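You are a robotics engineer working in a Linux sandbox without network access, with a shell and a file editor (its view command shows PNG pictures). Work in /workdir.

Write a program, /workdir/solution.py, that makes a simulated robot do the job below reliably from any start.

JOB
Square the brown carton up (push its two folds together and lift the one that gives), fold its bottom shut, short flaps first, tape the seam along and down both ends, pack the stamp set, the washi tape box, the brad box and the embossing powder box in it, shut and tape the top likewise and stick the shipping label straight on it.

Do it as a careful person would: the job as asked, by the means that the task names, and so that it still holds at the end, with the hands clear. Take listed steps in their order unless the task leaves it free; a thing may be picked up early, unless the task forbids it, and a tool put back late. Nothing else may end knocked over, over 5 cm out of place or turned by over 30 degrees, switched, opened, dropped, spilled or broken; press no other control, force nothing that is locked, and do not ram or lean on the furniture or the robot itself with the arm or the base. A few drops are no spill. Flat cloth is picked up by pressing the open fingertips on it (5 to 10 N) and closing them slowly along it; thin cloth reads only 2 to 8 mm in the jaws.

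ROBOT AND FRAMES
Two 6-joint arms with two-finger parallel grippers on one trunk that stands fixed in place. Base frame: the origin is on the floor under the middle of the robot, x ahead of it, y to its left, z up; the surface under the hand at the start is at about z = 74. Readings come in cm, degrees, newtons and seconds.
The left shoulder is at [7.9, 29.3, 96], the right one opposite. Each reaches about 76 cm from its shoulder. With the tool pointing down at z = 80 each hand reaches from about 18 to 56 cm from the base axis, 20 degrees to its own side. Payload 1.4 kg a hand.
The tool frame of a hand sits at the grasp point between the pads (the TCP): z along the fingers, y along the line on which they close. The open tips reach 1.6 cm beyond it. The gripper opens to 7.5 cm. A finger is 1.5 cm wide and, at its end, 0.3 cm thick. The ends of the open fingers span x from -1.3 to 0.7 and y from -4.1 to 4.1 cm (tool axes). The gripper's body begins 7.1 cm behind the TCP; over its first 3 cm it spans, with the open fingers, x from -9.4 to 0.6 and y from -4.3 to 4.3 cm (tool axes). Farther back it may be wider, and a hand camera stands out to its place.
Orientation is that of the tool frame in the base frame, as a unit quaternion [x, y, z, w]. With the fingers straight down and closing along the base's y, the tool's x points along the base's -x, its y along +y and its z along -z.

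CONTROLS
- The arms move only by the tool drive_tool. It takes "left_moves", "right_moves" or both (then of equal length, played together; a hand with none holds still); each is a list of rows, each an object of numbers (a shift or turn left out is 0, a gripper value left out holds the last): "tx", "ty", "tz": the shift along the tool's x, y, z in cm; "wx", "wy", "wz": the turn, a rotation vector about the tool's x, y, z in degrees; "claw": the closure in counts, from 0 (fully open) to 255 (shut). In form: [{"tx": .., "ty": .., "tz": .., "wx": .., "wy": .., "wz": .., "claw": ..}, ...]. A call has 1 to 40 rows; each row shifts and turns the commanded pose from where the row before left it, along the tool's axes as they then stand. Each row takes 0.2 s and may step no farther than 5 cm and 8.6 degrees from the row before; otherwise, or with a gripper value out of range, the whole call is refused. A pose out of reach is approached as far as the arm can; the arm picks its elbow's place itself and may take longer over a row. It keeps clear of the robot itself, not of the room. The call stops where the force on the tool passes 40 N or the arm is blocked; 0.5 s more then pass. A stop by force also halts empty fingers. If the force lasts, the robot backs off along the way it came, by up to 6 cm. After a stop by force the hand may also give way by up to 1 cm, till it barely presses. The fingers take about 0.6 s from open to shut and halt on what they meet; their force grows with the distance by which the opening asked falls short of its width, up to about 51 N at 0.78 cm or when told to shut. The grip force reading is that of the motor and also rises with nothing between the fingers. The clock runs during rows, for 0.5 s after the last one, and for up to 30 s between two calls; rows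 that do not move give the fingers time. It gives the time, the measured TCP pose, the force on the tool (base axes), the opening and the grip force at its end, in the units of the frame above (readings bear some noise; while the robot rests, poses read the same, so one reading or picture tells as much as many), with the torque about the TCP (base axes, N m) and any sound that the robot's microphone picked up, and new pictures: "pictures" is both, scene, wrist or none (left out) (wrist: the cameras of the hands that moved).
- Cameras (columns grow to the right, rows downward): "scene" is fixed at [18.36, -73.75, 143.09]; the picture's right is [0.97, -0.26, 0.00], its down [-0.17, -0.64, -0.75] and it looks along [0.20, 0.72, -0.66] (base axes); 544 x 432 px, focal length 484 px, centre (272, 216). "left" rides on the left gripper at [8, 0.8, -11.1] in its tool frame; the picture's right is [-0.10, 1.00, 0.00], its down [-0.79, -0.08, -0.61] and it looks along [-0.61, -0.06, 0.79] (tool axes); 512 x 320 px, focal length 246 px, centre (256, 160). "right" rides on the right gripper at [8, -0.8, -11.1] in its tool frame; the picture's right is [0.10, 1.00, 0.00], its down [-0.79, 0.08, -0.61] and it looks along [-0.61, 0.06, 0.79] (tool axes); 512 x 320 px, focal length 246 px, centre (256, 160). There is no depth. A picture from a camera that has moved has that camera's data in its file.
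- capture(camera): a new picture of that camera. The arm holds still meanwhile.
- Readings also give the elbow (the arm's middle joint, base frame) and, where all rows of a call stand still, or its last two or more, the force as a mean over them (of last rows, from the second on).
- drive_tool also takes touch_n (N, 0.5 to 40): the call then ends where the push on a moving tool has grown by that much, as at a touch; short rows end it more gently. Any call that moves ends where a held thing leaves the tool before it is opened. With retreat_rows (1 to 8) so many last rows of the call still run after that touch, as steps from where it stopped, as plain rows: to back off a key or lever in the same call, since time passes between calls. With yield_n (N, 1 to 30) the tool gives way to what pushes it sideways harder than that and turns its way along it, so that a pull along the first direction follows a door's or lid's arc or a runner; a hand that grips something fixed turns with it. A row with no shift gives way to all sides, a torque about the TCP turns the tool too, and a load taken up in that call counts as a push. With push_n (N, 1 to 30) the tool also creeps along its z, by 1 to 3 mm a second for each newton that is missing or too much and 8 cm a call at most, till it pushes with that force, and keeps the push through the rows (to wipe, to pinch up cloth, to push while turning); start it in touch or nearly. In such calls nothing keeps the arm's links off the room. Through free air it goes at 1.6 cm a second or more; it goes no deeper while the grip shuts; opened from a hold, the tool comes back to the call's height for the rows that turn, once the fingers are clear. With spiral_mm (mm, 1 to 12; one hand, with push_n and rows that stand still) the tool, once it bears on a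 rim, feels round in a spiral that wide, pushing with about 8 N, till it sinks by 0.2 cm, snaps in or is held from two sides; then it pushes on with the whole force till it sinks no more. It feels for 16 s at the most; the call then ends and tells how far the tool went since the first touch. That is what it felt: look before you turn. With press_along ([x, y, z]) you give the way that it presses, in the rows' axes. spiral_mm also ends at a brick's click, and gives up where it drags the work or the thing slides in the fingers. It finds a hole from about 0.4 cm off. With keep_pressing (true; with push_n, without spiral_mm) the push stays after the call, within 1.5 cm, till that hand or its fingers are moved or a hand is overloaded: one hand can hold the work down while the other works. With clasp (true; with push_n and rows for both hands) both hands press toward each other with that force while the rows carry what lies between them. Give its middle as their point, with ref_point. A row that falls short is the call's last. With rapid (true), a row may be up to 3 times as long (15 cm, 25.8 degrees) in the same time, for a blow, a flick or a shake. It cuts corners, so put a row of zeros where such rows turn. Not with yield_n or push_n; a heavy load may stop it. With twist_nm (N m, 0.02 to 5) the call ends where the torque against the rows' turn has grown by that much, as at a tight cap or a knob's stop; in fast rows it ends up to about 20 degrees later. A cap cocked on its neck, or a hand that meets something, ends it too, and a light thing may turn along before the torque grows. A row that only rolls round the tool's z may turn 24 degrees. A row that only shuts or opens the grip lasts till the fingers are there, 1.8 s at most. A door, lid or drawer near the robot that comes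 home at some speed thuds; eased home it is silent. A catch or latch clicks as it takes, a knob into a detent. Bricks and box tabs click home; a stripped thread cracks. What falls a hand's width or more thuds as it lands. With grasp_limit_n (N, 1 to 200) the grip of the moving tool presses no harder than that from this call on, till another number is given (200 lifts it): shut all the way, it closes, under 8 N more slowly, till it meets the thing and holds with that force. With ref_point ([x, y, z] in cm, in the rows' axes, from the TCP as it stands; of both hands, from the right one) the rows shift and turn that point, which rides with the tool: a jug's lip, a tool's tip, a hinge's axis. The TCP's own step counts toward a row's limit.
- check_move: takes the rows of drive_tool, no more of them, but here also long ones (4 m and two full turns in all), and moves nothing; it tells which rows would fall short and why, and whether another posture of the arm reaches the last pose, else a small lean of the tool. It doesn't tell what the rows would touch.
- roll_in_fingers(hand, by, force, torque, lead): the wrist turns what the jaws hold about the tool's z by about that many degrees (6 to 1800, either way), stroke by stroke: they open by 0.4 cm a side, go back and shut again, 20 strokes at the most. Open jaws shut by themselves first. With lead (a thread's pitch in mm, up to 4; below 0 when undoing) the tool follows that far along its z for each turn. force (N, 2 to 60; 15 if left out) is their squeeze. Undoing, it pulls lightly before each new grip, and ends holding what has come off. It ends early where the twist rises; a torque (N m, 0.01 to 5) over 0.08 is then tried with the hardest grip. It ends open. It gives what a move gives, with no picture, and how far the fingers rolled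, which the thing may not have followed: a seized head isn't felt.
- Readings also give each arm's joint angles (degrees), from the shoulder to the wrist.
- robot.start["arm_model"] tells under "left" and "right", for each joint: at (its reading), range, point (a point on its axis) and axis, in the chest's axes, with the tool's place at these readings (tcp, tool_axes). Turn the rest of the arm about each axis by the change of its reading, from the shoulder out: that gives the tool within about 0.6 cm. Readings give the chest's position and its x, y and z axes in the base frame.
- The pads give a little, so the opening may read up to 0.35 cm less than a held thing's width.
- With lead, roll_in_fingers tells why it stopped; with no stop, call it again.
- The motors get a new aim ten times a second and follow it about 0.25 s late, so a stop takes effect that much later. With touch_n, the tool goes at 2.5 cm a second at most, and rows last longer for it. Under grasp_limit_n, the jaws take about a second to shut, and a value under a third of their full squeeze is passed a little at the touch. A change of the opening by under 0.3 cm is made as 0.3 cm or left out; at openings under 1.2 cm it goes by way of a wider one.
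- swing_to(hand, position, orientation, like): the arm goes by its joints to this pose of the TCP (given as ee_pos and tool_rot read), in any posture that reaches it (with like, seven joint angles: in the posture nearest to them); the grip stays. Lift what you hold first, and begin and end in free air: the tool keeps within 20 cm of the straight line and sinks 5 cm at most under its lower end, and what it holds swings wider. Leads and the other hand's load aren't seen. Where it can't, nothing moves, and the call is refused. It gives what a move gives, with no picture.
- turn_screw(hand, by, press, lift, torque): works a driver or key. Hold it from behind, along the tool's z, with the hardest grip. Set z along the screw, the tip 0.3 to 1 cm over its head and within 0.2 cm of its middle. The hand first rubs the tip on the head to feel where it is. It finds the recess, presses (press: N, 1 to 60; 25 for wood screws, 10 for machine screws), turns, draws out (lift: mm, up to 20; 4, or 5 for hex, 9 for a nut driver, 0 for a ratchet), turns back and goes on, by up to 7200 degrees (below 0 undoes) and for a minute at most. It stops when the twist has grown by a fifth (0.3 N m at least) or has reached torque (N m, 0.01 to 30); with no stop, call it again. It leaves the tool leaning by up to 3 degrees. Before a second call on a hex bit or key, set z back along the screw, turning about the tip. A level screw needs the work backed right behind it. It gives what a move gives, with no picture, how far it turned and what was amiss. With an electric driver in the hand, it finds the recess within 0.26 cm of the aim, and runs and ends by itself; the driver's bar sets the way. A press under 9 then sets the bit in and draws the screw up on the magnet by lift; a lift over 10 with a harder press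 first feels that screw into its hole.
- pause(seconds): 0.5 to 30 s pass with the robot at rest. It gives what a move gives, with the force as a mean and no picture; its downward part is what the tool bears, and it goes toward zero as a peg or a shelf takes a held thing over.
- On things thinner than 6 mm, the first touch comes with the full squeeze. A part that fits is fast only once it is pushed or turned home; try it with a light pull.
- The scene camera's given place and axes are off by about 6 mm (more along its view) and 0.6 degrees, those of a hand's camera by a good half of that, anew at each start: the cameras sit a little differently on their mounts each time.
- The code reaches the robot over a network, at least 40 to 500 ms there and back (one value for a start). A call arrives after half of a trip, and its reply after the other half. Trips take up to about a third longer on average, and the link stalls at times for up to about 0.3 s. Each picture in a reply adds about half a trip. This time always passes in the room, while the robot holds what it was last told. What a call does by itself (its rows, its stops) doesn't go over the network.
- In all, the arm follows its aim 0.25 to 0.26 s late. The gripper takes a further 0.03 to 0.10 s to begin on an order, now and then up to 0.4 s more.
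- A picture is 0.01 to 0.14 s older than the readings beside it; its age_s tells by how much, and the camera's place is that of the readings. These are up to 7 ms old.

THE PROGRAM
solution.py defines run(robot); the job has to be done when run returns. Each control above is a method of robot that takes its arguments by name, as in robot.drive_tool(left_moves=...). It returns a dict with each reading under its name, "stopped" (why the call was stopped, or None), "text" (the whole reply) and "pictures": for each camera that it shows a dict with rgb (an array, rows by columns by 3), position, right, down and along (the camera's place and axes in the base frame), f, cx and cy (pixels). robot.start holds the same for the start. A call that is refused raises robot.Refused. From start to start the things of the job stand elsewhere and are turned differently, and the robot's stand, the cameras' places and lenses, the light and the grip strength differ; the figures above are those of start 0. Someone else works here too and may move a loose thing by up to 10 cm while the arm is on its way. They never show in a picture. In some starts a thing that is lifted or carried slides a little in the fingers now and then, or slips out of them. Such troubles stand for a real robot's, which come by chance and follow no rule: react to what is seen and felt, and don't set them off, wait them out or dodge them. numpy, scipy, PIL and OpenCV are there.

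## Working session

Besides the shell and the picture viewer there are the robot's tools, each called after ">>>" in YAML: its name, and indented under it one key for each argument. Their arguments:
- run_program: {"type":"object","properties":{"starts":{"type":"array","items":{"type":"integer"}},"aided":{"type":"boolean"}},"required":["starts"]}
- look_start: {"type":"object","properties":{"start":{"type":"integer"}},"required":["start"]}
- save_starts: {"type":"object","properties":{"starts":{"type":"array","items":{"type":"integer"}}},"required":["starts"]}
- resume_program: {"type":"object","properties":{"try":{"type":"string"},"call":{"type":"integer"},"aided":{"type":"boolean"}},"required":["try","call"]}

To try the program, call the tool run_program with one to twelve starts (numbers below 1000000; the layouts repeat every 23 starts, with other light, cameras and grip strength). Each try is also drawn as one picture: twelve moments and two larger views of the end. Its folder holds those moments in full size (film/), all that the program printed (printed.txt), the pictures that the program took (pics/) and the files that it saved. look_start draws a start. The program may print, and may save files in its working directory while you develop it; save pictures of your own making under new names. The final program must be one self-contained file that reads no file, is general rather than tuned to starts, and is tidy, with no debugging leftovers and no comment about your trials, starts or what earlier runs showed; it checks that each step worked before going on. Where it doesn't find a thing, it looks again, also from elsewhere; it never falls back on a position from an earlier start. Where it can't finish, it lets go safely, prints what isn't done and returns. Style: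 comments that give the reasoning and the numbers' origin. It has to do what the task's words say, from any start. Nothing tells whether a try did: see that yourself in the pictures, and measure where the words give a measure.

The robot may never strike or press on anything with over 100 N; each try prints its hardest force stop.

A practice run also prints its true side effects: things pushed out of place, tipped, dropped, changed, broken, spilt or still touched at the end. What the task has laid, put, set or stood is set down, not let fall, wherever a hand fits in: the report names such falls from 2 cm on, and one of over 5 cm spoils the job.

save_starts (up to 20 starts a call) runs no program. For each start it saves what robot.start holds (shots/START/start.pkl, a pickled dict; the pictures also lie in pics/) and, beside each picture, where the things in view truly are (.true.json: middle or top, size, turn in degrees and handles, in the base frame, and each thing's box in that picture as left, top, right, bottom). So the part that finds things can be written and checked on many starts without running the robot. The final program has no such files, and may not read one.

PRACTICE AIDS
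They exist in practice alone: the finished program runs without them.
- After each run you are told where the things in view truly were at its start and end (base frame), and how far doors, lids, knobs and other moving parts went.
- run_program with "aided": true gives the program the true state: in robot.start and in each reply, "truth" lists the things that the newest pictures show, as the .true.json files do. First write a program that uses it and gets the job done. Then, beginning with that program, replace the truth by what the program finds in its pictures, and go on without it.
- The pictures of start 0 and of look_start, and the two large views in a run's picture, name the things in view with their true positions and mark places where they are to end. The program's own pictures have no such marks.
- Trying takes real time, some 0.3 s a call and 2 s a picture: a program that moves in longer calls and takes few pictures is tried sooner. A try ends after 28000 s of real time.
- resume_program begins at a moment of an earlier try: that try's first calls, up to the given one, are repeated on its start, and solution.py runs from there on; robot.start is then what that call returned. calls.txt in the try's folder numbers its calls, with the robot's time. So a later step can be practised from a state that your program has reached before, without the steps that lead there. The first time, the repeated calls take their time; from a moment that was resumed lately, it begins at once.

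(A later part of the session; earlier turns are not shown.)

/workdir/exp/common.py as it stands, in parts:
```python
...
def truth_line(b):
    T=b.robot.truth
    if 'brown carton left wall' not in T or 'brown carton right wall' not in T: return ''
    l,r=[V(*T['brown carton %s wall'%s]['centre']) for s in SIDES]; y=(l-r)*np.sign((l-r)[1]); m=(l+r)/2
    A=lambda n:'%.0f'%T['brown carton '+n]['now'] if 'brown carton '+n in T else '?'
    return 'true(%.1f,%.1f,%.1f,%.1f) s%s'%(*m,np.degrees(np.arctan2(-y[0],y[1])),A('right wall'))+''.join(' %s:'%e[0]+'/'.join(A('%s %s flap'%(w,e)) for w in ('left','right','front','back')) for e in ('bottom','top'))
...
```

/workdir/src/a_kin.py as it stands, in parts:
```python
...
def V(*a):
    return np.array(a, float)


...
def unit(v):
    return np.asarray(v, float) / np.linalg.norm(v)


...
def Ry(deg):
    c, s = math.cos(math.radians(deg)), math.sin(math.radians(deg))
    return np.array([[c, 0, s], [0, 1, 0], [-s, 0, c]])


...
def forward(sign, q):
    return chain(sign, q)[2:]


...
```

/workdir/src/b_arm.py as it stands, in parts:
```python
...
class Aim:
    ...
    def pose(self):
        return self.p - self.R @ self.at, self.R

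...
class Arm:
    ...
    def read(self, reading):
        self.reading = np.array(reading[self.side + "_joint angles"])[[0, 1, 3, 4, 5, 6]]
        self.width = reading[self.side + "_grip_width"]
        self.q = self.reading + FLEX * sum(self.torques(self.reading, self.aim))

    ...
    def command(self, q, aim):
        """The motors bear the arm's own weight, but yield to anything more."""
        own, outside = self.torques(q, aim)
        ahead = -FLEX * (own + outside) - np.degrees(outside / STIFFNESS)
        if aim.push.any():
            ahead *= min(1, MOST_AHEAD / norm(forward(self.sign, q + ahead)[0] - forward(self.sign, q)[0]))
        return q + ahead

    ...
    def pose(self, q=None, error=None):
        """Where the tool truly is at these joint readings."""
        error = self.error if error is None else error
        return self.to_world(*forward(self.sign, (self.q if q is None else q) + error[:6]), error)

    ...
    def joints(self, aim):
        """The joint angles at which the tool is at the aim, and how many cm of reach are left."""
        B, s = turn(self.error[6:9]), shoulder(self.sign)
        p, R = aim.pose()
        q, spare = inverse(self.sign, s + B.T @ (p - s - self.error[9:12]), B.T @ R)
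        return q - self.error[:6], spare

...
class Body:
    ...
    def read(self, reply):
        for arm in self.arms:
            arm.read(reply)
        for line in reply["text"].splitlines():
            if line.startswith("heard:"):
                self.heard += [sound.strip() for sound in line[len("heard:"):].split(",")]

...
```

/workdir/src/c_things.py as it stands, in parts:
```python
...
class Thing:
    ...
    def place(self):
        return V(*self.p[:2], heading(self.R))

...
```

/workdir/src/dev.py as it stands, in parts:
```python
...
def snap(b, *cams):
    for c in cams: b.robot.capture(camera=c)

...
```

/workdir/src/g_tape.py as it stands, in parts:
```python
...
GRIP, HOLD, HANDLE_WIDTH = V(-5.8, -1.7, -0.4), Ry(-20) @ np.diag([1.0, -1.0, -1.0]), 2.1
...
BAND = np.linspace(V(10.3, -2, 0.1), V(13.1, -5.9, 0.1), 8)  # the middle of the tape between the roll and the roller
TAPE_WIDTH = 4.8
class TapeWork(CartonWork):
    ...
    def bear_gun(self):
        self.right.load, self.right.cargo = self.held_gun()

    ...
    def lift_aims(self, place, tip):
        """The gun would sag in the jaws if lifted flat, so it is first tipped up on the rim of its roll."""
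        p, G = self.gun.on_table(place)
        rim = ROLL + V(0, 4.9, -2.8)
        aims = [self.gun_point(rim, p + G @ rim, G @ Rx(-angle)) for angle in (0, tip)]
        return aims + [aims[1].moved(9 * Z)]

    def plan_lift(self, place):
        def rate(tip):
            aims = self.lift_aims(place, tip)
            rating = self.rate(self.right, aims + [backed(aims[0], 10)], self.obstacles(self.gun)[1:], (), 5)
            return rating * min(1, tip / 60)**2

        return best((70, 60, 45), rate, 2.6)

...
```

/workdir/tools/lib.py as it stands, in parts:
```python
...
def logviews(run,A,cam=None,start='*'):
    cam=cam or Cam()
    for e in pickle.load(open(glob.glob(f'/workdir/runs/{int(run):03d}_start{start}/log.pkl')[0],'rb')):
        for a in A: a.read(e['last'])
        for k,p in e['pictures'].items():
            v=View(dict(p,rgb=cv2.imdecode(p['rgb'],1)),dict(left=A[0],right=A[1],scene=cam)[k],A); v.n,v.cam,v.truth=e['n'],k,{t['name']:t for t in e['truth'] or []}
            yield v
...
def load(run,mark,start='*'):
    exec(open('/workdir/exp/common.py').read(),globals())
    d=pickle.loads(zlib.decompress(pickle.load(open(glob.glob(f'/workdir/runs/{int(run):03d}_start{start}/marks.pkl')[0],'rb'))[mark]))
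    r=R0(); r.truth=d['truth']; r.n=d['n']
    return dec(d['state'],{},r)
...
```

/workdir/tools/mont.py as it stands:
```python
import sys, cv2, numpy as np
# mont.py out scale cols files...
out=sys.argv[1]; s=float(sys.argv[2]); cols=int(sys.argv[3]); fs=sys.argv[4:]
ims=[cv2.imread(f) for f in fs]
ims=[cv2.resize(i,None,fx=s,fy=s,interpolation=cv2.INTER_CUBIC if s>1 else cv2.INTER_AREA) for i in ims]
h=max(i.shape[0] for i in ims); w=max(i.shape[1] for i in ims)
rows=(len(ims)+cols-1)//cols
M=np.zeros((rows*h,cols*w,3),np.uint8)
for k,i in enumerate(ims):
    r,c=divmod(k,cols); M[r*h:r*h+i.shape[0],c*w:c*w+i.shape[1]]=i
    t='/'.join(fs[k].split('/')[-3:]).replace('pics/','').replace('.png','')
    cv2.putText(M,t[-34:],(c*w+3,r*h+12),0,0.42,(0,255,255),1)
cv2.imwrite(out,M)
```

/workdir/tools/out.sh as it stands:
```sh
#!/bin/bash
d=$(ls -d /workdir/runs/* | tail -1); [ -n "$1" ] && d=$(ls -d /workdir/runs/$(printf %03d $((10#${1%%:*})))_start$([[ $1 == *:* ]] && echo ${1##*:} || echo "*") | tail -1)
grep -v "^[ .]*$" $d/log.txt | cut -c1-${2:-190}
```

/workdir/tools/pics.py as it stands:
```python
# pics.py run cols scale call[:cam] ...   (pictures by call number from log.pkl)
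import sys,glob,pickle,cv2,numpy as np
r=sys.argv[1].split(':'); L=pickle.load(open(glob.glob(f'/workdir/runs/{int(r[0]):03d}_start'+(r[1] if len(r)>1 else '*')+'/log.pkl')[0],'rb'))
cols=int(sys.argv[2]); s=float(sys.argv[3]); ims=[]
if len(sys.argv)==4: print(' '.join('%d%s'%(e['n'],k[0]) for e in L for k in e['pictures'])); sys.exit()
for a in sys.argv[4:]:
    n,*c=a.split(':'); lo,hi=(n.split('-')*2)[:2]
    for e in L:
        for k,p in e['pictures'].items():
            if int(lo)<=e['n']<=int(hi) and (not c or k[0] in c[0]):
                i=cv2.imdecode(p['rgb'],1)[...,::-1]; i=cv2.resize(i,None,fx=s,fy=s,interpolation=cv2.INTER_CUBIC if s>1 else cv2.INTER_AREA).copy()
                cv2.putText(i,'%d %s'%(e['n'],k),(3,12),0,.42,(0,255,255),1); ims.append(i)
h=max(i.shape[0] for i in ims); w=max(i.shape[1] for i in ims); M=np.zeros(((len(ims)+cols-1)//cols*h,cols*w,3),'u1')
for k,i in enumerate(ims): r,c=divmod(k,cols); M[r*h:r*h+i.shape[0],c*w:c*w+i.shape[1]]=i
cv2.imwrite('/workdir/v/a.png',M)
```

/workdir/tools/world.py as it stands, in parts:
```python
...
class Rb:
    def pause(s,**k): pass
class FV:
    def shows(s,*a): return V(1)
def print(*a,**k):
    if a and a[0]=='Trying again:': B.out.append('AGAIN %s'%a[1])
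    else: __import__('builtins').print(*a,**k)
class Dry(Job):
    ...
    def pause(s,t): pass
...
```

View /workdir/v/a.png

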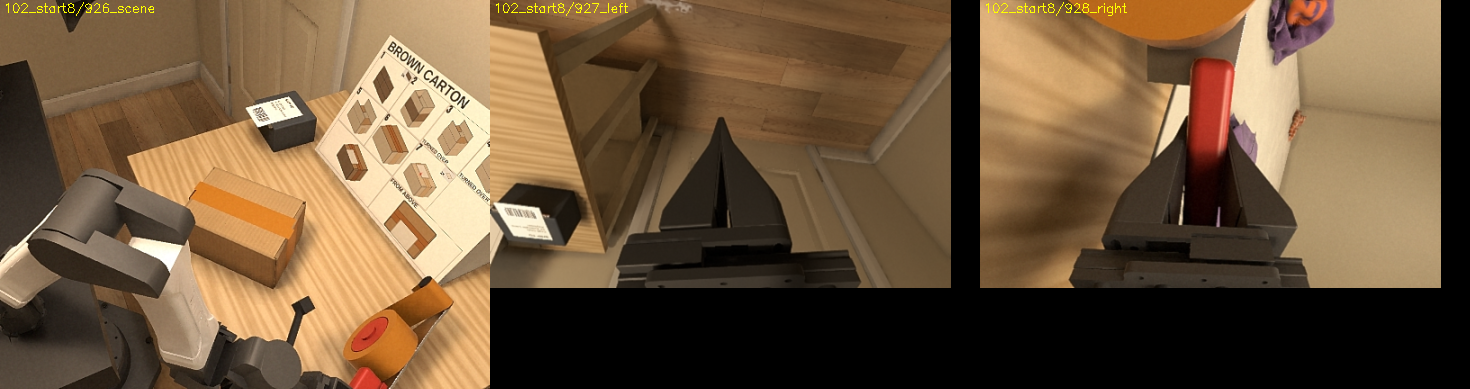

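```bash
cd /workdir && sed -n 1,163p src/a_kin.py | grep -n "Q_LOW\|Q_HIGH" ; cat > /tmp/t.py <<'E'
exec(open('/workdir/tools/lib.py').read()); print=builtins.print
for run,st in ((101,8),(100,15),(100,5),(100,2),(101,14),(101,0),(101,3)):
    try: b=load(run,'shut2',st)
    except KeyError: b=load(run,'staged',st)
    arm=b.right; place=b.gun.place(); tip,r=b.plan_lift(place)
    print(run,st,place,tip,r)
    b.bear_gun()
    for a in b.lift_aims(place,tip):
        q=arm.joints(a)[0]; c=arm.command(q,a); print('   ',np.round(q),np.round(c-q,1),np.round(forward(-1,c)[0]-forward(-1,q)[0],1),np.round(a.pose()[0],1), round(arm.joints(a)[1],1))
E
python /tmp/t.py
```

```text
119:Q_LOW, Q_HIGH = V(-148, -88, 2, -88, 2, -118), V(173, 118, 175, 88, 178, 118)
101 8 [ 52.97 -62.64  23.66] 70 3.084838409508433
    [-52.  69.  52.  50.  71. 108.] [ 0.  -2.7 -1.2 -1.1 -5.6  0.1] [ 2.  -0.4  4.2] [ 48.3 -66.5  76.5] 2.9
    [-43.  47. 138. -79.  93. 100.] [ 0.  -2.2 -1.1 -8.1 -1.2  3.6] [ 1.2 -0.7  6. ] [ 45.5 -59.9  82. ] 27.7
    [-43.  24. 141. -59.  93. 100.] [ 0.  -2.2 -1.5 -8.1 -1.2  3.6] [ 1.  -0.5  6.4] [ 45.5 -59.9  91. ] 28.5
100 15 [ 52.18 -44.07  34.77] 60 2.9572317491168505
    [-35.  46.  99.  24.  72. 110.] [ 0.  -2.2 -1.  -1.6 -5.5  0.1] [2.2 0.1 3.2] [ 48.4 -48.8  76.5] 13.4
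    [-21.  34. 158. -77. 100. 106.] [ 0.  -1.8 -1.  -8.1 -1.3  3.4] [ 1.9 -0.4  5.3] [ 45.1 -44.   81.8] 35.1
    [-21.   4. 156. -45. 100. 106.] [ 0.  -1.8 -1.5 -8.1 -1.3  3.4] [ 1.7 -0.3  5.9] [ 45.1 -44.   90.8] 34.4
100 5 [ 49.33 -64.94  14.64] 70 2.406791177194684
    [-56.  65.  63.  47.  70. 114.] [ 0.  -2.6 -1.2 -1.7 -5.5  0.1] [ 2.2 -0.9  4. ] [ 44.2 -68.1  76.5] 4.9
    [-42.  49. 139. -76. 100. 103.] [ 0.  -2.2 -1.1 -8.6 -0.8  3.6] [ 1.6 -1.2  6.2] [ 42.3 -61.1  82. ] 28.1
    [-42.  25. 142. -55. 100. 103.] [ 0.  -2.2 -1.5 -8.6 -0.8  3.6] [ 1.4 -1.   6.6] [ 42.3 -61.1  91. ] 29.2
100 2 [ 38.7  -53.84  35.99] 60 2.7909619907824768
    [-57.  48.  96.  41.  69.  84.] [ 0.  -1.9 -0.7  0.8 -5.6  0.2] [ 1.6 -0.   2.5] [ 35.  -58.6  76.5] 12.5
    [-60.  35. 161. -70.  64.  84.] [ 0.  -1.4 -0.6 -5.1 -3.1  3.4] [ 1.3 -0.7  3. ] [ 31.6 -53.9  81.8] 36.6
    [-60.   1. 159. -35.  65.  84.] [ 0.  -1.4 -1.2 -5.1 -3.1  3.4] [ 1.3 -0.8  3.5] [ 31.6 -53.9  90.8] 36.0
101 14 [ 47.46 -63.25  20.02] 60 4.0
    [-57.  61.  69.  44.  68. 103.] [ 0.  -2.5 -1.1 -1.  -5.6  0.2] [ 2.  -0.6  3.8] [ 42.6 -66.8  76.5] 6.1
    [-49.  39. 141. -62.  87.  99.] [ 0.  -2.1 -1.1 -7.5 -1.9  3.4] [ 1.7 -1.2  5.4] [ 40.6 -61.4  81.8] 28.9
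    [-49.  17. 140. -39.  87.  99.] [ 0.  -2.1 -1.5 -7.5 -1.9  3.4] [ 1.6 -1.1  5.8] [ 40.6 -61.4  90.8] 28.6
101 0 [ 43.06 -51.66  28.85] 45 2.25
    [-50.  48. 100.  32.  69. 102.] [ 0.  -2.  -0.9 -0.6 -5.7  0.1] [ 2.  -0.3  2.8] [ 38.8 -55.9  76.5] 14.0
    [-44.  29. 150. -43.  81. 103.] [ 0.  -1.7 -1.  -6.  -3.2  2.8] [ 2.4 -1.2  3.8] [ 36.9 -52.5  81.1] 32.5
    [-44.   5. 146. -15.  81. 103.] [ 0.  -1.7 -1.4 -6.  -3.2  2.8] [ 2.3 -1.1  4.3] [ 36.9 -52.5  90.1] 30.8
101 3 [ 38.55 -49.18  45.12] 60 2.549296814870207
    [-56.  44. 104.  33.  71.  80.] [ 0.  -1.7 -0.6  1.9 -5.4  0.1] [1.2 0.5 2.2] [ 35.7 -54.5  76.5] 15.2
    [-66.  32. 165. -74.  53.  78.] [ 0.  -1.1 -0.3 -3.2 -4.   3.4] [0.8 0.1 2.1] [ 31.5 -50.4  81.8] 38.9
    [-66.  -6. 162. -33.  53.  78.] [ 0.  -1.  -1.  -3.2 -4.   3.4] [ 0.8 -0.   2.6] [ 31.5 -50.4  90.8] 37.6
```

```bash
cd /workdir && cat > /tmp/t.py <<'E'
exec(open('/workdir/tools/lib.py').read()); print=builtins.print
ims=[]
for run,st,lo,hi in ((101,8,815,822),(102,8,806,816)):
    b=load(101,'shut2',8); b.bear_gun()
    for v in logviews(run,b.arms,b.scene,st):
        if lo<=v.n<=hi and v.cam!='right':
            t=v.truth.get('red tape gun')
            p,R=b.right.pose()
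            across, angles = np.arange(-3.9, 4, 0.2), np.arange(-25, 25, 0.25)
            inside = np.abs(across) < TAPE_WIDTH / 2
            points = p + np.array([(BAND[:, None] + across[:, None] * Z - GRIP) @ (R @ HOLD.T @ Ry(a)).T for a in angles])
            sc=v.shows("tape", points).mean(1) @ np.where(inside, 1, -1.5)/inside.sum()
            G=R@HOLD.T
            s=''
            if t:
                hx=unit(V(*t['centre'])-V(*t['handles'][0])); s='true centre %s dir %s'%((V(*t['centre'])-p)@G+GRIP, np.degrees(hx@G[:,2]).round(1))
            print(run,v.n,v.cam,'%.2f'%sc.max(),angles[sc>0.85*sc.max()][[0,-1]] if sc.max()>0 else '', s, 'view', np.round(unit(v.eye[0]-points.mean((0,1,2)))@G,2))
E
python /tmp/t.py
```

```text
101 815 left 0.79 [1.75 4.  ] true centre [-0.38  0.24 -0.91] dir -1.0 view [-0.3  -0.95 -0.06]
101 817 left 0.78 [3. 6.] true centre [-0.35  0.16 -0.96] dir -1.3 view [-0.22 -0.96 -0.18]
101 818 scene 0.01 [-16.5  -5. ] true centre [-0.35  0.16 -0.96] dir -1.3 view [-0.8  -0.12  0.59]
101 820 scene 0.00  true centre [-0.42  0.15 -0.95] dir -1.0 view [-0.8  -0.12  0.59]
101 821 left 0.78 [2.25 5.5 ] true centre [-0.42  0.15 -0.95] dir -1.0 view [ 0.1  -0.99 -0.03]
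102 809 left 0.82 [-1.   1.5] true centre [-0.33  0.13 -0.14] dir -1.3 view [-0.31 -0.95 -0.06]
102 811 left 0.78 [0.25 3.25] true centre [-0.35  0.19 -0.07] dir -0.8 view [-0.22 -0.96 -0.18]
102 812 scene 0.01 [-5.75 -5.75] true centre [-0.35  0.19 -0.07] dir -0.8 view [-0.8  -0.12  0.59]
102 814 scene 0.02 [-19.25  -7.75] true centre [-0.28  0.13 -0.12] dir -1.1 view [-0.8  -0.12  0.59]
102 815 left 0.77 [-0.5  2.5] true centre [-0.28  0.13 -0.12] dir -1.1 view [ 0.09 -1.   -0.03]
```

```bash
cd /workdir && ls runs/101_start8/film; sed -n '/#818 gun/,/#864/p' runs/101_start8/log.txt | cut -c1-150; sed -n '819,854p' runs/101_start8/calls.txt | awk '{printf "%s:%s ",$1,$2}'; sed -n '1,3p' runs/101_start8/printed.txt | cut -c1-300; python - <<'E'
import pickle
L=pickle.load(open('runs/101_start8/log.pkl','rb'))
for e in L:
    if 818<=e['n']<=900:
        for t in e['truth'] or []:
            if 'gun' in t['name']: print(e['n'],t)
E
```

```text
00_0s.png
01_488s.png
02_826s.png
03_1138s.png
04_1464s.png
05_1649s.png
06_1813s.png
07_1883s.png
08_1921s.png
09_1968s.png
10_1985s.png
11_1999s.png
#818 gun 3.8 1.5 3 lateral error 1.33
   >>#827 ['heard: rip']
   >>#828 ['heard: rip, snap, rip']
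   >>#829 ['heard: rip']
   >>#831 ['heard: rip']
   >>#832 ['heard: snap']
   >>#833 ['heard: rip']
   >>#837 ['heard: snap, rip']
   >>#838 ['heard: rip']
   >>#839 ['heard: snap']
   >>#846 ['heard: rip']
Trying again: the roller does not find the far rim
   >>#853 ['heard: snap, thud', 'stopped in row 27 (right hand): the held thing left the tool; the commanded pose is now the measured one']
Trying again: stopped in row 27 (right hand): the held thing left the tool; the commanded pose is now the measured one
#864 watch C(41.8,-20.9,-3.8 s90) 0.082 [90.0 90.0 90.0 93.0] true(36.9,-2.9,79.0,7.9) s87 b:90/90/90/90 t:90/90/90/90
819:1708.5 820:1708.7 821:1709.1 822:1709.4 823:1715.9 824:1717.0 825:1718.8 826:1719.7 827:1722.2 828:1724.5 829:1726.6 830:1727.8 831:1729.5 832:1731.8 833:1734.7 834:1738.4 835:1741.7 836:1745.2 837:1747.6 838:1749.9 839:1752.1 840:1754.4 841:1757.0 842:1758.4 843:1759.7 844:1761.0 845:1762.5 846:1763.8 847:1765.2 848:1766.5 849:1769.2 850:1770.8 851:1772.8 852:1774.6 853:1780.9 854:1781.9 recover in stamp # 467
recover in taped2 # 848
recover in taped2 # 853
818 {'name': 'red tape gun', 'centre': [59.7, -44.9, 96.9], 'size': [30.7, 12.5, 5.8], 'yaw': 120.0, 'tilt': 91, 'foot_top_z': [80.3, 113.5], 'handles': [[60.4, -46.3, 106.3]]}
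820 {'name': 'red tape gun', 'centre': [59.7, -44.9, 96.9], 'size': [30.7, 12.5, 5.8], 'yaw': 120.0, 'tilt': 91, 'foot_top_z': [80.3, 113.5], 'handles': [[60.4, -46.2, 106.3]]}
821 {'name': 'red tape gun', 'centre': [59.7, -44.9, 96.9], 'size': [30.7, 12.5, 5.8], 'yaw': 120.0, 'tilt': 91, 'foot_top_z': [80.3, 113.5], 'handles': [[60.4, -46.2, 106.3]]}
822 {'name': 'red tape gun', 'centre': [59.7, -44.9, 96.9], 'size': [30.7, 12.5, 5.8], 'yaw': 120.0, 'tilt': 91, 'foot_top_z': [80.3, 113.5], 'handles': [[60.4, -46.2, 106.3]]}
861 {'name': 'red tape gun', 'centre': [37.7, -32.5, 78.1], 'size': [30.7, 12.5, 5.8], 'yaw': -1.0, 'tilt': 90, 'foot_top_z': [64.3, 91.9], 'handles': [[29.0, -32.3, 74.3]]}
863 {'name': 'red tape gun', 'centre': [37.7, -32.5, 78.1], 'size': [30.7, 12.5, 5.8], 'yaw': -1.0, 'tilt': 90, 'foot_top_z': [64.3, 91.9], 'handles': [[29.0, -32.3, 74.3]]}
864 {'name': 'red tape gun', 'centre': [37.7, -32.5, 78.1], 'size': [30.7, 12.5, 5.8], 'yaw': -1.0, 'tilt': 90, 'foot_top_z': [64.3, 91.9], 'handles': [[29.0, -32.3, 74.3]]}
866 {'name': 'red tape gun', 'centre': [37.7, -32.5, 78.1], 'size': [30.7, 12.5, 5.8], 'yaw': -1.0, 'tilt': 90, 'foot_top_z': [64.3, 91.9], 'handles': [[29.0, -32.3, 74.3]]}
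868 {'name': 'red tape gun', 'centre': [37.7, -32.5, 78.1], 'size': [30.7, 12.5, 5.8], 'yaw': -1.0, 'tilt': 90, 'foot_top_z': [64.3, 91.9], 'handles': [[29.0, -32.3, 74.3]]}
869 {'name': 'red tape gun', 'centre': [37.7, -32.5, 78.1], 'size': [30.7, 12.5, 5.8], 'yaw': -1.0, 'tilt': 90, 'foot_top_z': [64.3, 91.9], 'handles': [[29.0, -32.3, 74.3]]}
871 {'name': 'red tape gun', 'centre': [37.7, -32.5, 78.1], 'size': [30.7, 12.5, 5.8], 'yaw': -1.0, 'tilt': 90, 'foot_top_z': [64.3, 91.9], 'handles': [[29.0, -32.3, 74.3]]}
873 {'name': 'red tape gun', 'centre': [37.7, -32.5, 78.1], 'size': [30.7, 12.5, 5.8], 'yaw': -1.0, 'tilt': 90, 'foot_top_z': [64.3, 91.9], 'handles': [[29.0, -32.3, 74.3]]}
874 {'name': 'red tape gun', 'centre': [37.7, -32.5, 78.1], 'size': [30.7, 12.5, 5.8], 'yaw': -1.0, 'tilt': 90, 'foot_top_z': [64.3, 91.9], 'handles': [[29.0, -32.3, 74.3]]}
876 {'name': 'red tape gun', 'centre': [37.7, -32.5, 78.1], 'size': [30.7, 12.5, 5.8], 'yaw': -1.0, 'tilt': 90, 'foot_top_z': [64.3, 91.9], 'handles': [[29.0, -32.3, 74.3]]}
877 {'name': 'red tape gun', 'centre': [37.7, -32.5, 78.1], 'size': [30.7, 12.5, 5.8], 'yaw': -1.0, 'tilt': 90, 'foot_top_z': [64.3, 91.9], 'handles': [[29.0, -32.3, 74.3]]}
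878 {'name': 'red tape gun', 'centre': [37.7, -32.5, 78.1], 'size': [30.7, 12.5, 5.8], 'yaw': -1.0, 'tilt': 90, 'foot_top_z': [64.3, 91.9], 'handles': [[29.0, -32.3, 74.3]]}
889 {'name': 'red tape gun', 'centre': [41.8, -36.7, 79.1], 'size': [30.7, 12.5, 5.8], 'yaw': -47.0, 'tilt': 86, 'foot_top_z': [67.5, 90.6], 'handles': [[35.3, -30.0, 77.3]]}
891 {'name': 'red tape gun', 'centre': [42.0, -36.6, 78.9], 'size': [30.7, 12.5, 5.8], 'yaw': -46.0, 'tilt': 90, 'foot_top_z': [67.6, 90.3], 'handles': [[35.5, -29.9, 77.2]]}
892 {'name': 'red tape gun', 'centre': [42.0, -36.6, 78.9], 'size': [30.7, 12.5, 5.8], 'yaw': -46.0, 'tilt': 90, 'foot_top_z': [67.6, 90.3], 'handles': [[35.5, -29.9, 77.2]]}
894 {'name': 'red tape gun', 'centre': [42.0, -36.6, 78.9], 'size': [30.7, 12.5, 5.8], 'yaw': -46.0, 'tilt': 90, 'foot_top_z': [67.6, 90.3], 'handles': [[35.5, -29.9, 77.2]]}
895 {'name': 'red tape gun', 'centre': [42.0, -36.6, 78.9], 'size': [30.7, 12.5, 5.8], 'yaw': -46.0, 'tilt': 90, 'foot_top_z': [67.6, 90.3], 'handles': [[35.5, -29.9, 77.2]]}
897 {'name': 'red tape gun', 'centre': [42.0, -36.6, 78.9], 'size': [30.7, 12.5, 5.8], 'yaw': -46.0, 'tilt': 90, 'foot_top_z': [67.6, 90.3], 'handles': [[35.5, -29.9, 77.2]]}
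898 {'name': 'red tape gun', 'centre': [42.0, -36.6, 78.9], 'size': [30.7, 12.5, 5.8], 'yaw': -46.0, 'tilt': 90, 'foot_top_z': [67.6, 90.3], 'handles': [[35.5, -29.9, 77.2]]}
900 {'name': 'red tape gun', 'centre': [42.0, -36.6, 78.9], 'size': [30.7, 12.5, 5.8], 'yaw': -46.0, 'tilt': 90, 'foot_top_z': [67.6, 90.3], 'handles': [[35.5, -29.9, 77.2]]}
```

```bash
cd /workdir && cat tools/build.py; cat > exp/e4.py <<'E'
def main(b):
    b.pause(0.5); snap(b,'scene','left','right'); T=b.robot.truth
    p,R=b.right.pose(); G=R@HOLD.T; t=T['red tape gun']; hx=unit(V(*t['centre'])-V(*t['handles'][0]))
    builtins.print(t, (V(*t['centre'])-p)@G+GRIP, hx@G, truth_line(b), b.right.width)
E
python tools/build.py exp/e4.py 101:8 shut2
```

```text
# build.py exp/eN.py [run[:start] mark]
import sys,pickle,base64,glob,zlib,os
s=''.join(open(f).read() for f in sorted(glob.glob('src/[a-z]_*.py')))+open('src/dev.py').read()+open('exp/common.py').read()+open(sys.argv[1]).read()
if len(sys.argv)>2:
    r=sys.argv[2].split(':'); d=glob.glob(f'runs/{int(r[0]):03d}_start'+(r[1] if len(r)>1 else '*'))[0]
    m=pickle.load(open(d+'/marks.pkl','rb'))[sys.argv[3]]
    s=s.replace('RESUME = None','RESUME = %r'%base64.b64encode(m).decode())
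    print('resume',d,pickle.loads(zlib.decompress(m))['n'])
open('solution.py','w').write(s)
resume runs/101_start8 777
```

>>> resume_program:
  try: "101_start8"
  call: 833
  aided: true

```text
start 8: the program ran to its end; ended at 1737 s after 4 calls; force stops 0; side effects: order box back top is still touched; order box front top is still touched; tape gun is still touched; picture: runs/103_start8/film.png
truly, at the start (base frame, cm): brown carton middle [45.9, -22.0, 74.2], turned -80.0 degrees; stamp set middle [48.3, -5.4, 75.5], turned 163.0 degrees; brown carton inside top [41.8, -22.7, 81.3], turned -80.0 degrees; washi tape box middle [40.6, 3.5, 75.9], turned -34.0 degrees; brad box middle [57.2, -4.2, 75.2], turned 96.0 degrees; embossing powder box middle [52.8, 5.7, 75.7], turned -22.0 degrees; shipping label middle [65.8, 2.5, 81.5], turned -93.0 degrees; brown carton left bottom flap middle [37.6, -20.4, 74.8], turned to 0.0 degrees (shut 90.0, open 0.0); brown carton front bottom flap middle [37.7, -23.4, 74.2], turned to 0.0 degrees (shut 90.0, open 0.0); brown carton left wall middle [45.4, -19.0, 74.8], turned to 2.0 degrees (shut 90.0, open 0.0); brown carton back bottom flap middle [40.0, -37.2, 75.1], turned to 0.0 degrees (shut 90.0, open 0.0); brown carton right bottom flap middle [40.9, -40.1, 74.4], turned to -0.0 degrees (shut 90.0, open 0.0); brown carton back wall middle [48.3, -35.8, 75.1], turned to 178.0 degrees (shut 90.0, open 0.0); brown carton left top flap middle [53.3, -17.7, 74.8], turned to 0.0 degrees (shut 90.0, open 0.0); brown carton front top flap middle [54.2, -20.6, 74.2], turned to 0.0 degrees (shut 90.0, open 0.0); brown carton right wall middle [48.8, -38.8, 74.4], turned to 2.0 degrees (shut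 90.0, open 0.0)
truly, at the end (base frame, cm): brown carton middle [50.2, -17.9, 79.0], turned -58.0 degrees; shipping label middle [65.8, 2.5, 81.5], turned -93.0 degrees; brown carton left top flap middle [40.9, -16.3, 83.4], turned to 90.0 degrees (shut 90.0, open 0.0); brown carton left wall middle [38.8, -13.4, 79.0], turned to 87.2 degrees (shut 90.0, open 0.0); brown carton front top flap middle [47.2, -19.8, 83.8], turned to 90.3 degrees (shut 90.0, open 0.0); red tape gun middle [52.8, -34.6, 94.9], turned -93.0 degrees; brown carton back top flap middle [41.4, -24.2, 83.8], turned to 90.3 degrees (shut 90.0, open 0.0); brown carton back wall middle [38.4, -26.1, 79.0], turned to 92.8 degrees (shut 90.0, open 0.0); brown carton right top flap middle [47.7, -27.7, 83.4], turned to 90.0 degrees (shut 90.0, open 0.0); brown carton right wall middle [49.7, -30.6, 79.0], turned to 87.2 degrees (shut 90.0, open 0.0); label feeder middle [68.4, 2.4, 77.7], turned -93.0 degrees; carton leaflet middle [81.9, -27.7, 87.3], turned -90.0 degrees
truly, parts that move: brown carton left bottom flap turns from 90 (shut) to 0 (open) degrees: 0 at the start, 0 to 89.7 on the way, 89.7 at the end; brown carton front bottom flap turns from 90 (shut) to 0 (open) degrees: 0 at the start, 0 to 0 on the way, 0 at the end; brown carton left wall turns from 90 (shut) to 0 (open) degrees: 2 at the start, 2 to 87.2 on the way, 87.2 at the end; brown carton back bottom flap turns from 90 (shut) to 0 (open) degrees: 0 at the start, 0 to 0 on the way, 0 at the end; brown carton right bottom flap turns from 90 (shut) to 0 (open) degrees: -0 at the start, -0 to -0 on the way, -0 at the end; brown carton back wall turns from 90 (shut) to 0 (open) degrees: 178 at the start, 92.8 to 178 on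 the way, 92.8 at the end; brown carton left top flap turns from 90 (shut) to 0 (open) degrees: 0 at the start, 0 to 90 on the way, 90 at the end; brown carton front top flap turns from 90 (shut) to 0 (open) degrees: 0 at the start, 0 to 90.3 on the way, 90.3 at the end
{'name': 'red tape gun', 'centre': [52.8, -34.6, 94.9], 'size': [30.7, 12.5, 5.8], 'yaw': -93.0, 'tilt': 86, 'foot_top_z': [78.8, 111.1], 'handles': [[52.0, -31.8, 104.0]]} [-0.04  0.76 -1.  ] [ 0.98  0.21 -0.02] true(44.2,-22.0,79.0,32.4) s87 b:90/90/90/90 t:90/90/90/90 2.19
```

```bash
cd /workdir; python tools/pics.py 103:8 3 1 0-2000
```

```text
(no output)
```

View /workdir/v/a.png

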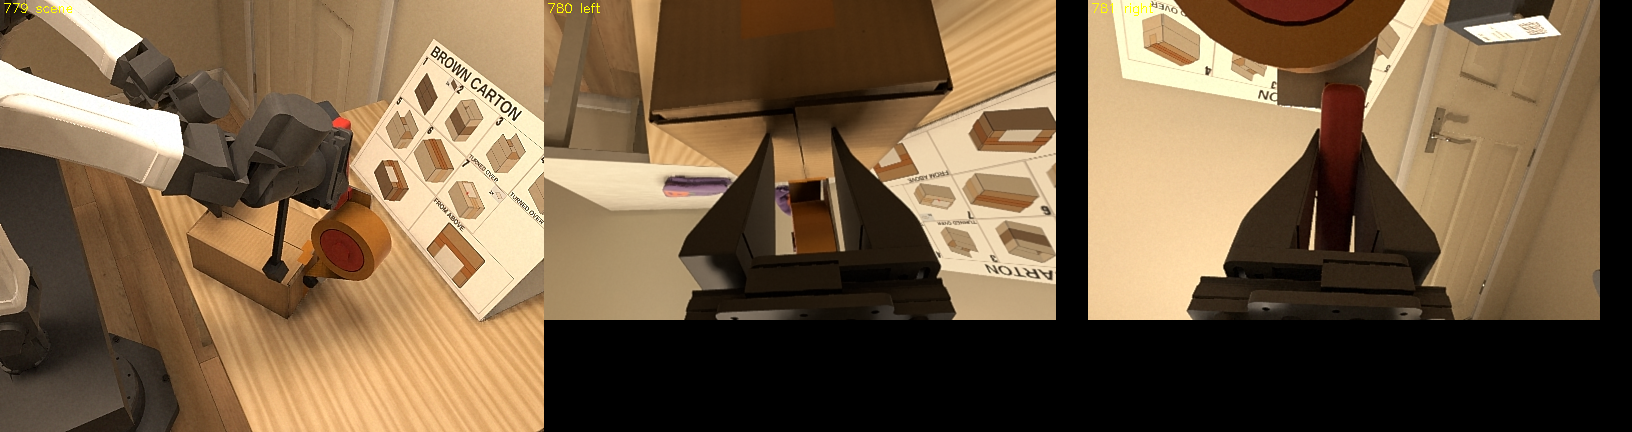

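```bash
cd /workdir && for d in runs/0[6-9]*_start* runs/10*_start*; do f=$d/log.txt; [ -f $f ] || f=$d/printed.txt; n=$(grep -c "left the tool.*\]" $f); g=$(grep -c "seize tape" $f); b=$(grep -c "seize \(stamp\|washi\|brad\|embos\)" $f); gg=$(grep " gun " $f | grep "^#" | awk '{printf "%s ",$3}'); [ $((n+g+b)) -gt 0 ] && echo "$(basename $d) left=$n gunseize=$g boxes=$b angles: $gg"; done; grep -h -B2 "left the tool.*\]" runs/09*/log.txt runs/10*/log.txt | grep -v "^--" | cut -c1-130
```

```text
064_start13 left=0 gunseize=1 boxes=0 angles: 
065_start13 left=0 gunseize=1 boxes=0 angles: [44.8 
066_start13 left=0 gunseize=1 boxes=0 angles: [46.4 
068_start13 left=0 gunseize=1 boxes=0 angles: [46.8 
069_start13 left=0 gunseize=1 boxes=0 angles: [46.6 
070_start13 left=0 gunseize=1 boxes=0 angles: [46.3 
072_start13 left=0 gunseize=1 boxes=0 angles: [46.6 
073_start13 left=0 gunseize=0 boxes=8 angles: 
085_start13 left=0 gunseize=1 boxes=0 angles: 
085_start2 left=0 gunseize=1 boxes=0 angles: 
087_start13 left=0 gunseize=5 boxes=0 angles: 3.1 -0.38 -0.25 0.38 
087_start15 left=0 gunseize=3 boxes=0 angles: -0.88 0.88 
087_start2 left=0 gunseize=2 boxes=8 angles: 0 
087_start5 left=0 gunseize=1 boxes=0 angles: 
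094_start13 left=0 gunseize=1 boxes=0 angles: 
096_start2 left=0 gunseize=0 boxes=2 angles: 
097_start13 left=1 gunseize=2 boxes=9 angles: -0.88 
097_start15 left=0 gunseize=6 boxes=0 angles: 1.0 0.75 4.4 2.0 
097_start2 left=0 gunseize=5 boxes=0 angles: 3.8 -1.2 -1.0 
097_start5 left=0 gunseize=1 boxes=0 angles: 
100_start13 left=0 gunseize=4 boxes=0 angles: 0 -0.75 -2.1 
100_start15 left=0 gunseize=5 boxes=10 angles: 0.75 -0.12 
100_start2 left=0 gunseize=4 boxes=5 angles: -0.38 -1.9 
100_start5 left=0 gunseize=4 boxes=7 angles: -1.9 0.5 
101_start0 left=0 gunseize=1 boxes=0 angles: 
101_start14 left=0 gunseize=4 boxes=7 angles: -1.0 -0.75 
101_start3 left=0 gunseize=1 boxes=0 angles: 
101_start8 left=2 gunseize=3 boxes=8 angles: -1.8 3.8 
102_start8 left=0 gunseize=1 boxes=0 angles: 1.0 
#413 relay stamp [32.2 10.7 -40.8] 81 8 (left ((-15 0 0) 3.6) ([26.3 -1.5 -90.0] 0)) 2.9 
#420 seize stamp 4.8 [0.1 -0.1 -0.0] 
   >>#421 ['stopped in row 4 (left hand): the held thing left the tool; the commanded pose is now the measured one']
#447 seize stamp 4.7 [-0.0 -0.1 -0.0] 
#466 seize stamp 4.8 [-0.1 0.1 -0.2] 
   >>#467 ['stopped in row 4 (right hand): the held thing left the tool; the commanded pose is now the measured one']
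   >>#846 ['heard: rip']
Trying again: the roller does not find the far rim
   >>#853 ['heard: snap, thud', 'stopped in row 27 (right hand): the held thing left the tool; the commanded pose is now the measu
```

```bash
cd /workdir && grep -l "left the tool" runs/*/printed.txt runs/*/log.txt; grep -B6 -A6 "left the tool" runs/047*/printed.txt | cut -c1-220 | head -40; python tools/mont.py v/a.png 0.6 4 $(ls runs/047*/film/*.png | tail -4)
```

```text
runs/047_start13/printed.txt
runs/097_start13/log.txt
runs/101_start8/log.txt
#104   ang bbf=32 btf=2 fbf=6 ftf=-1 lbf=100 ltf=1 rbf=98 rtf=-0 rw=87 [[37.0, -11.0, 86.9], -83.0, 95]
#106   ang bbf=23 btf=2 fbf=12 ftf=-1 lbf=100 ltf=1 rbf=98 rtf=-0 rw=87 [[35.0, -11.4, 85.9], -84.0, 90]
#113  l aim [41.5 -4.9 91. ] err [-1.65  1.98 -2.7 ] [5.3 4.3 1.2] push [-0.3  0.4 -8.9] w 3.44 q [ 39  28  90  33  64 -34]
#115   ang bbf=18 btf=1 fbf=25 ftf=6 lbf=125 ltf=1 rbf=98 rtf=-0 rw=90 [[35.7, -11.9, 85.9], -76.0, 90]
MARK held 115 t 214.1
#123  r aim [ 37.  -44.6  76.5] err [ 0.09 -0.17  0.01] [-0.4 -0.5 -0.2] push [-0.5  0.4  0. ] w 2.18 q [-37  33 124  21  73 110]
   >>#125 ['stopped in row 5 (right hand): the held thing left the tool; the commanded pose is now the measured one']
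 in run
    main(b)
    ~~~~^^^
  File "solution.py", line 580, in main
    takegun(b)
    ~~~~~~~^^^
--
    ~~~~~~~~~^^^^^^^^^^^^^^^^^^^^^^^^^^^^
  File "solution.py", line 280, in send
    self.play(poses, claws, **options)
    ~~~~~~~~~^^^^^^^^^^^^^^^^^^^^^^^^^
  File "solution.py", line 301, in play
    raise Stopped(reply["stopped"] or "a pose is out of reach")
<run_path>.Stopped: stopped in row 5 (right hand): the held thing left the tool; the commanded pose is now the measured one

                                                                                                                                                                                                                            
```

View /workdir/v/a.png

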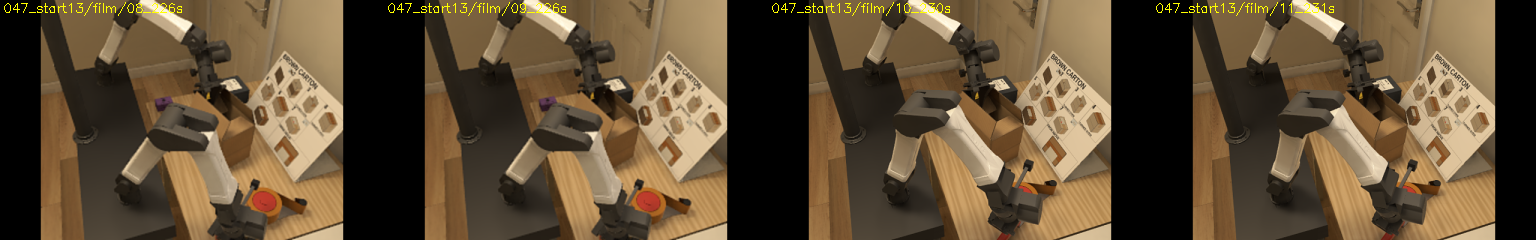

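```bash
cd /workdir && for r in 100:15 101:0; do tools/out.sh $r 200 | sed -n '/MARK staged/,/MARK square/p' | sed 's/ b:.*//' | head -14; done; grep -h "touch" runs/09[3-9]*/log.txt | head -30 | cut -c1-150
```

```text
   real 17 s cpu 1 MARK staged 68 t 129.8
#73 watch C(46.9,-8.1,0.1 s2) 0.38 [0.0 0.0 0.0 0.0] true(47.5,-7.8,74.6,-0.0) s2
   >>#81 ['stopped in row 3 (left hand): the force on the tool passed its limit at 40 N (the readings are from after the stop); the commanded pose is now the measured one']
Trying again: stopped in row 3 (left hand): the force on the tool passed its limit at 40 N (the readings are from after the stop); the commanded pose is now the measured one
#91 watch C(47.0,-8.1,-0.5 s2) 0.42 [0.0 0.0 0.0 0.0] true(47.5,-7.8,74.6,-0.0) s2
#108 over [0.2 2.6 -3.3] [0.4 -1.4 0.9] true(47.8,-1.2,86.5,-1.3) s135
#116 watch C(46.6,-2.4,-1.6 s90) 0.31 [0.0 0.0 0.0 0.0] true(47.2,-2.0,81.4,-1.7) s92
   real 152 s cpu 50 MARK square 116 t 241.8
   real 15 s cpu 0 MARK staged 75 t 155.1
#80 watch C(32.6,-15.5,10.1 s2) 0.38 [0.0 0.0 0.0 0.0] true(33.1,-15.2,74.6,9.5) s2
#88 drag [-0.3 -0.2 -0.5] [1.0 0.0 -0.9] 
#89 drag [-0.2 -0.1 -0.5] [0.9 0.0 -0.9] 
#90 drag [-0.5 0.4 -0.6] [-0.1 0.5 -0.9] 
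#97 watch C(38.0,-20.2,-2.0 s2) 0.3 [0.0 0.0 0.0 0.0] true(38.7,-19.8,74.6,-2.3) s2
#97 followed brad  [51.5 0.3 10.5] 
   >>#106 ['stopped in row 3 (left hand): the force on the tool passed its limit at 40 N (the readings are from after the stop); the commanded pose is now the measured one']
Trying again: stopped in row 3 (left hand): the force on the tool passed its limit at 40 N (the readings are from after the stop); the commanded pose is now the measured one
#119 watch C(38.1,-20.2,-2.2 s2) 0.38 [0.0 0.0 0.0 0.0] true(38.7,-19.8,74.6,-2.3) s2
#134 over [-0.2 2.7 -2.8] [0.9 -1.8 0.3] true(39.6,-13.1,86.7,2.0) s135
#142 watch C(38.5,-14.2,-0.3 s92) 0.29 [0.0 0.0 0.0 0.0] true(39.0,-13.8,81.4,-0.6) s92
#142 followed washi [28.9 14.4 43.6] 
   real 121 s cpu 54 MARK square 142 t 298.1
#95 touch [-0.4 0.5 -0.1] [0.4 -0.4 0.4] 
#96 touch [-0.1 0.7 0.1] [0.3 -0.4 0.0] [-0.0 -0.8 -0.1] [-0.0 -1.1 0.4] 
B [(-3, 30, 0.0), (-3, 0, 1.4)] touch [ 0.   -0.    1.51] [-0.   -0.    0.49] [ 0.42 -0.81 -0.41]
C [(-3, 30, 0.0), (-3, 0, 1.4)] touch [-0.    0.   -0.03] [ 0.   -0.    0.47] [ 0.4  -0.46 -0.79]
B [(-3, 30, 0.0), (-3, 0, 1.4)] touch [ 0.   -0.    3.97] [ 0.   -0.    0.45] [ 0.38 -0.86 -0.34]
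C [(-3, 30, 0.0), (-3, 0, 1.4)] touch [-0.    0.   -0.08] [-0.   -0.    0.45] [ 0.36 -0.49 -0.79]
A [(-3, 30, 0.0), (-3, 0, 1.4)] touch [-0.    0.   -0.07] [-0.   -0.    0.44] [ 0.37 -0.49 -0.79]
B [(-3, 30, 0.0), (-3, 0, 1.4)] touch [ 0. -0.  3.] [ 0.   -0.    0.42] [ 0.34 -0.86 -0.37]
#106 touch [-0.1 -0.6 0.0] [-0.1 -0.0 0.2] [0.0 0.0 0.0] [-0.0 -0.7 1.1] 
#107 touch [-0.0 -0.6 0.3] [-0.0 -0.7 1.2] 34.1 
#97 touch [-0.2 -0.7 -0.1] [-0.2 -0.1 0.1] [-0.0 -0.0 -0.3] [0.0 -0.8 0.3] 
#98 touch [0.0 -0.8 -0.0] [0.0 -0.9 0.4] 34.1 
#122 touch [-0.2 0.1 -0.0] [-0.1 0.1 0.1] [-0.0 -0.0 -0.3] [-0.0 0.1 0.4] 
#123 touch [-0.0 0.1 -0.0] [-0.0 0.2 0.6] 33.8 
#86 touch [-0.7 -1.5 0.0] [0.6 -0.3 0.0] [-0.0 -0.0 -0.3] [-0.0 -1.4 0.0] 
#87 touch [-0.0 -1.5 0.0] [-0.0 -1.6 0.1] 34.1 
#83 touch [-0.4 -1.2 -0.0] [0.3 -0.3 0.0] [-0.0 -0.0 -0.5] [-0.0 -1.0 -0.1] 
#84 touch [-0.0 -1.2 -0.2] [-0.0 -1.3 -0.1] 34.1 
#83 touch [-0.8 -0.9 0.1] [-0.1 -0.1 0.0] [-0.0 -0.0 -0.1] [-0.5 -0.9 0.2] 
#84 touch [-0.5 -1.0 0.2] [-0.5 -1.0 0.2] 34.0 
#109 touch [0.0 -0.6 0.0] [-0.2 -0.1 0.1] [-0.0 -0.0 -0.4] [0.0 -0.7 0.3] 
#110 touch [0.0 -0.7 -0.1] [0.0 -0.8 0.4] 34.1 
#131 touch [-0.3 -0.8 -0.0] [-0.1 -0.1 0.1] [-0.0 -0.0 -0.4] [0.0 -1.0 0.2] 
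#132 touch [0.0 -0.8 -0.1] [0.0 -1.0 0.3] 34.2 
#99 touch [-0.8 -1.3 -0.0] [0.5 -0.3 0.0] [-0.0 -0.0 -0.2] [-0.2 -1.2 -0.1] 
#100 touch [-0.2 -1.5 0.1] [-0.2 -1.4 -0.1] 34.0 
```

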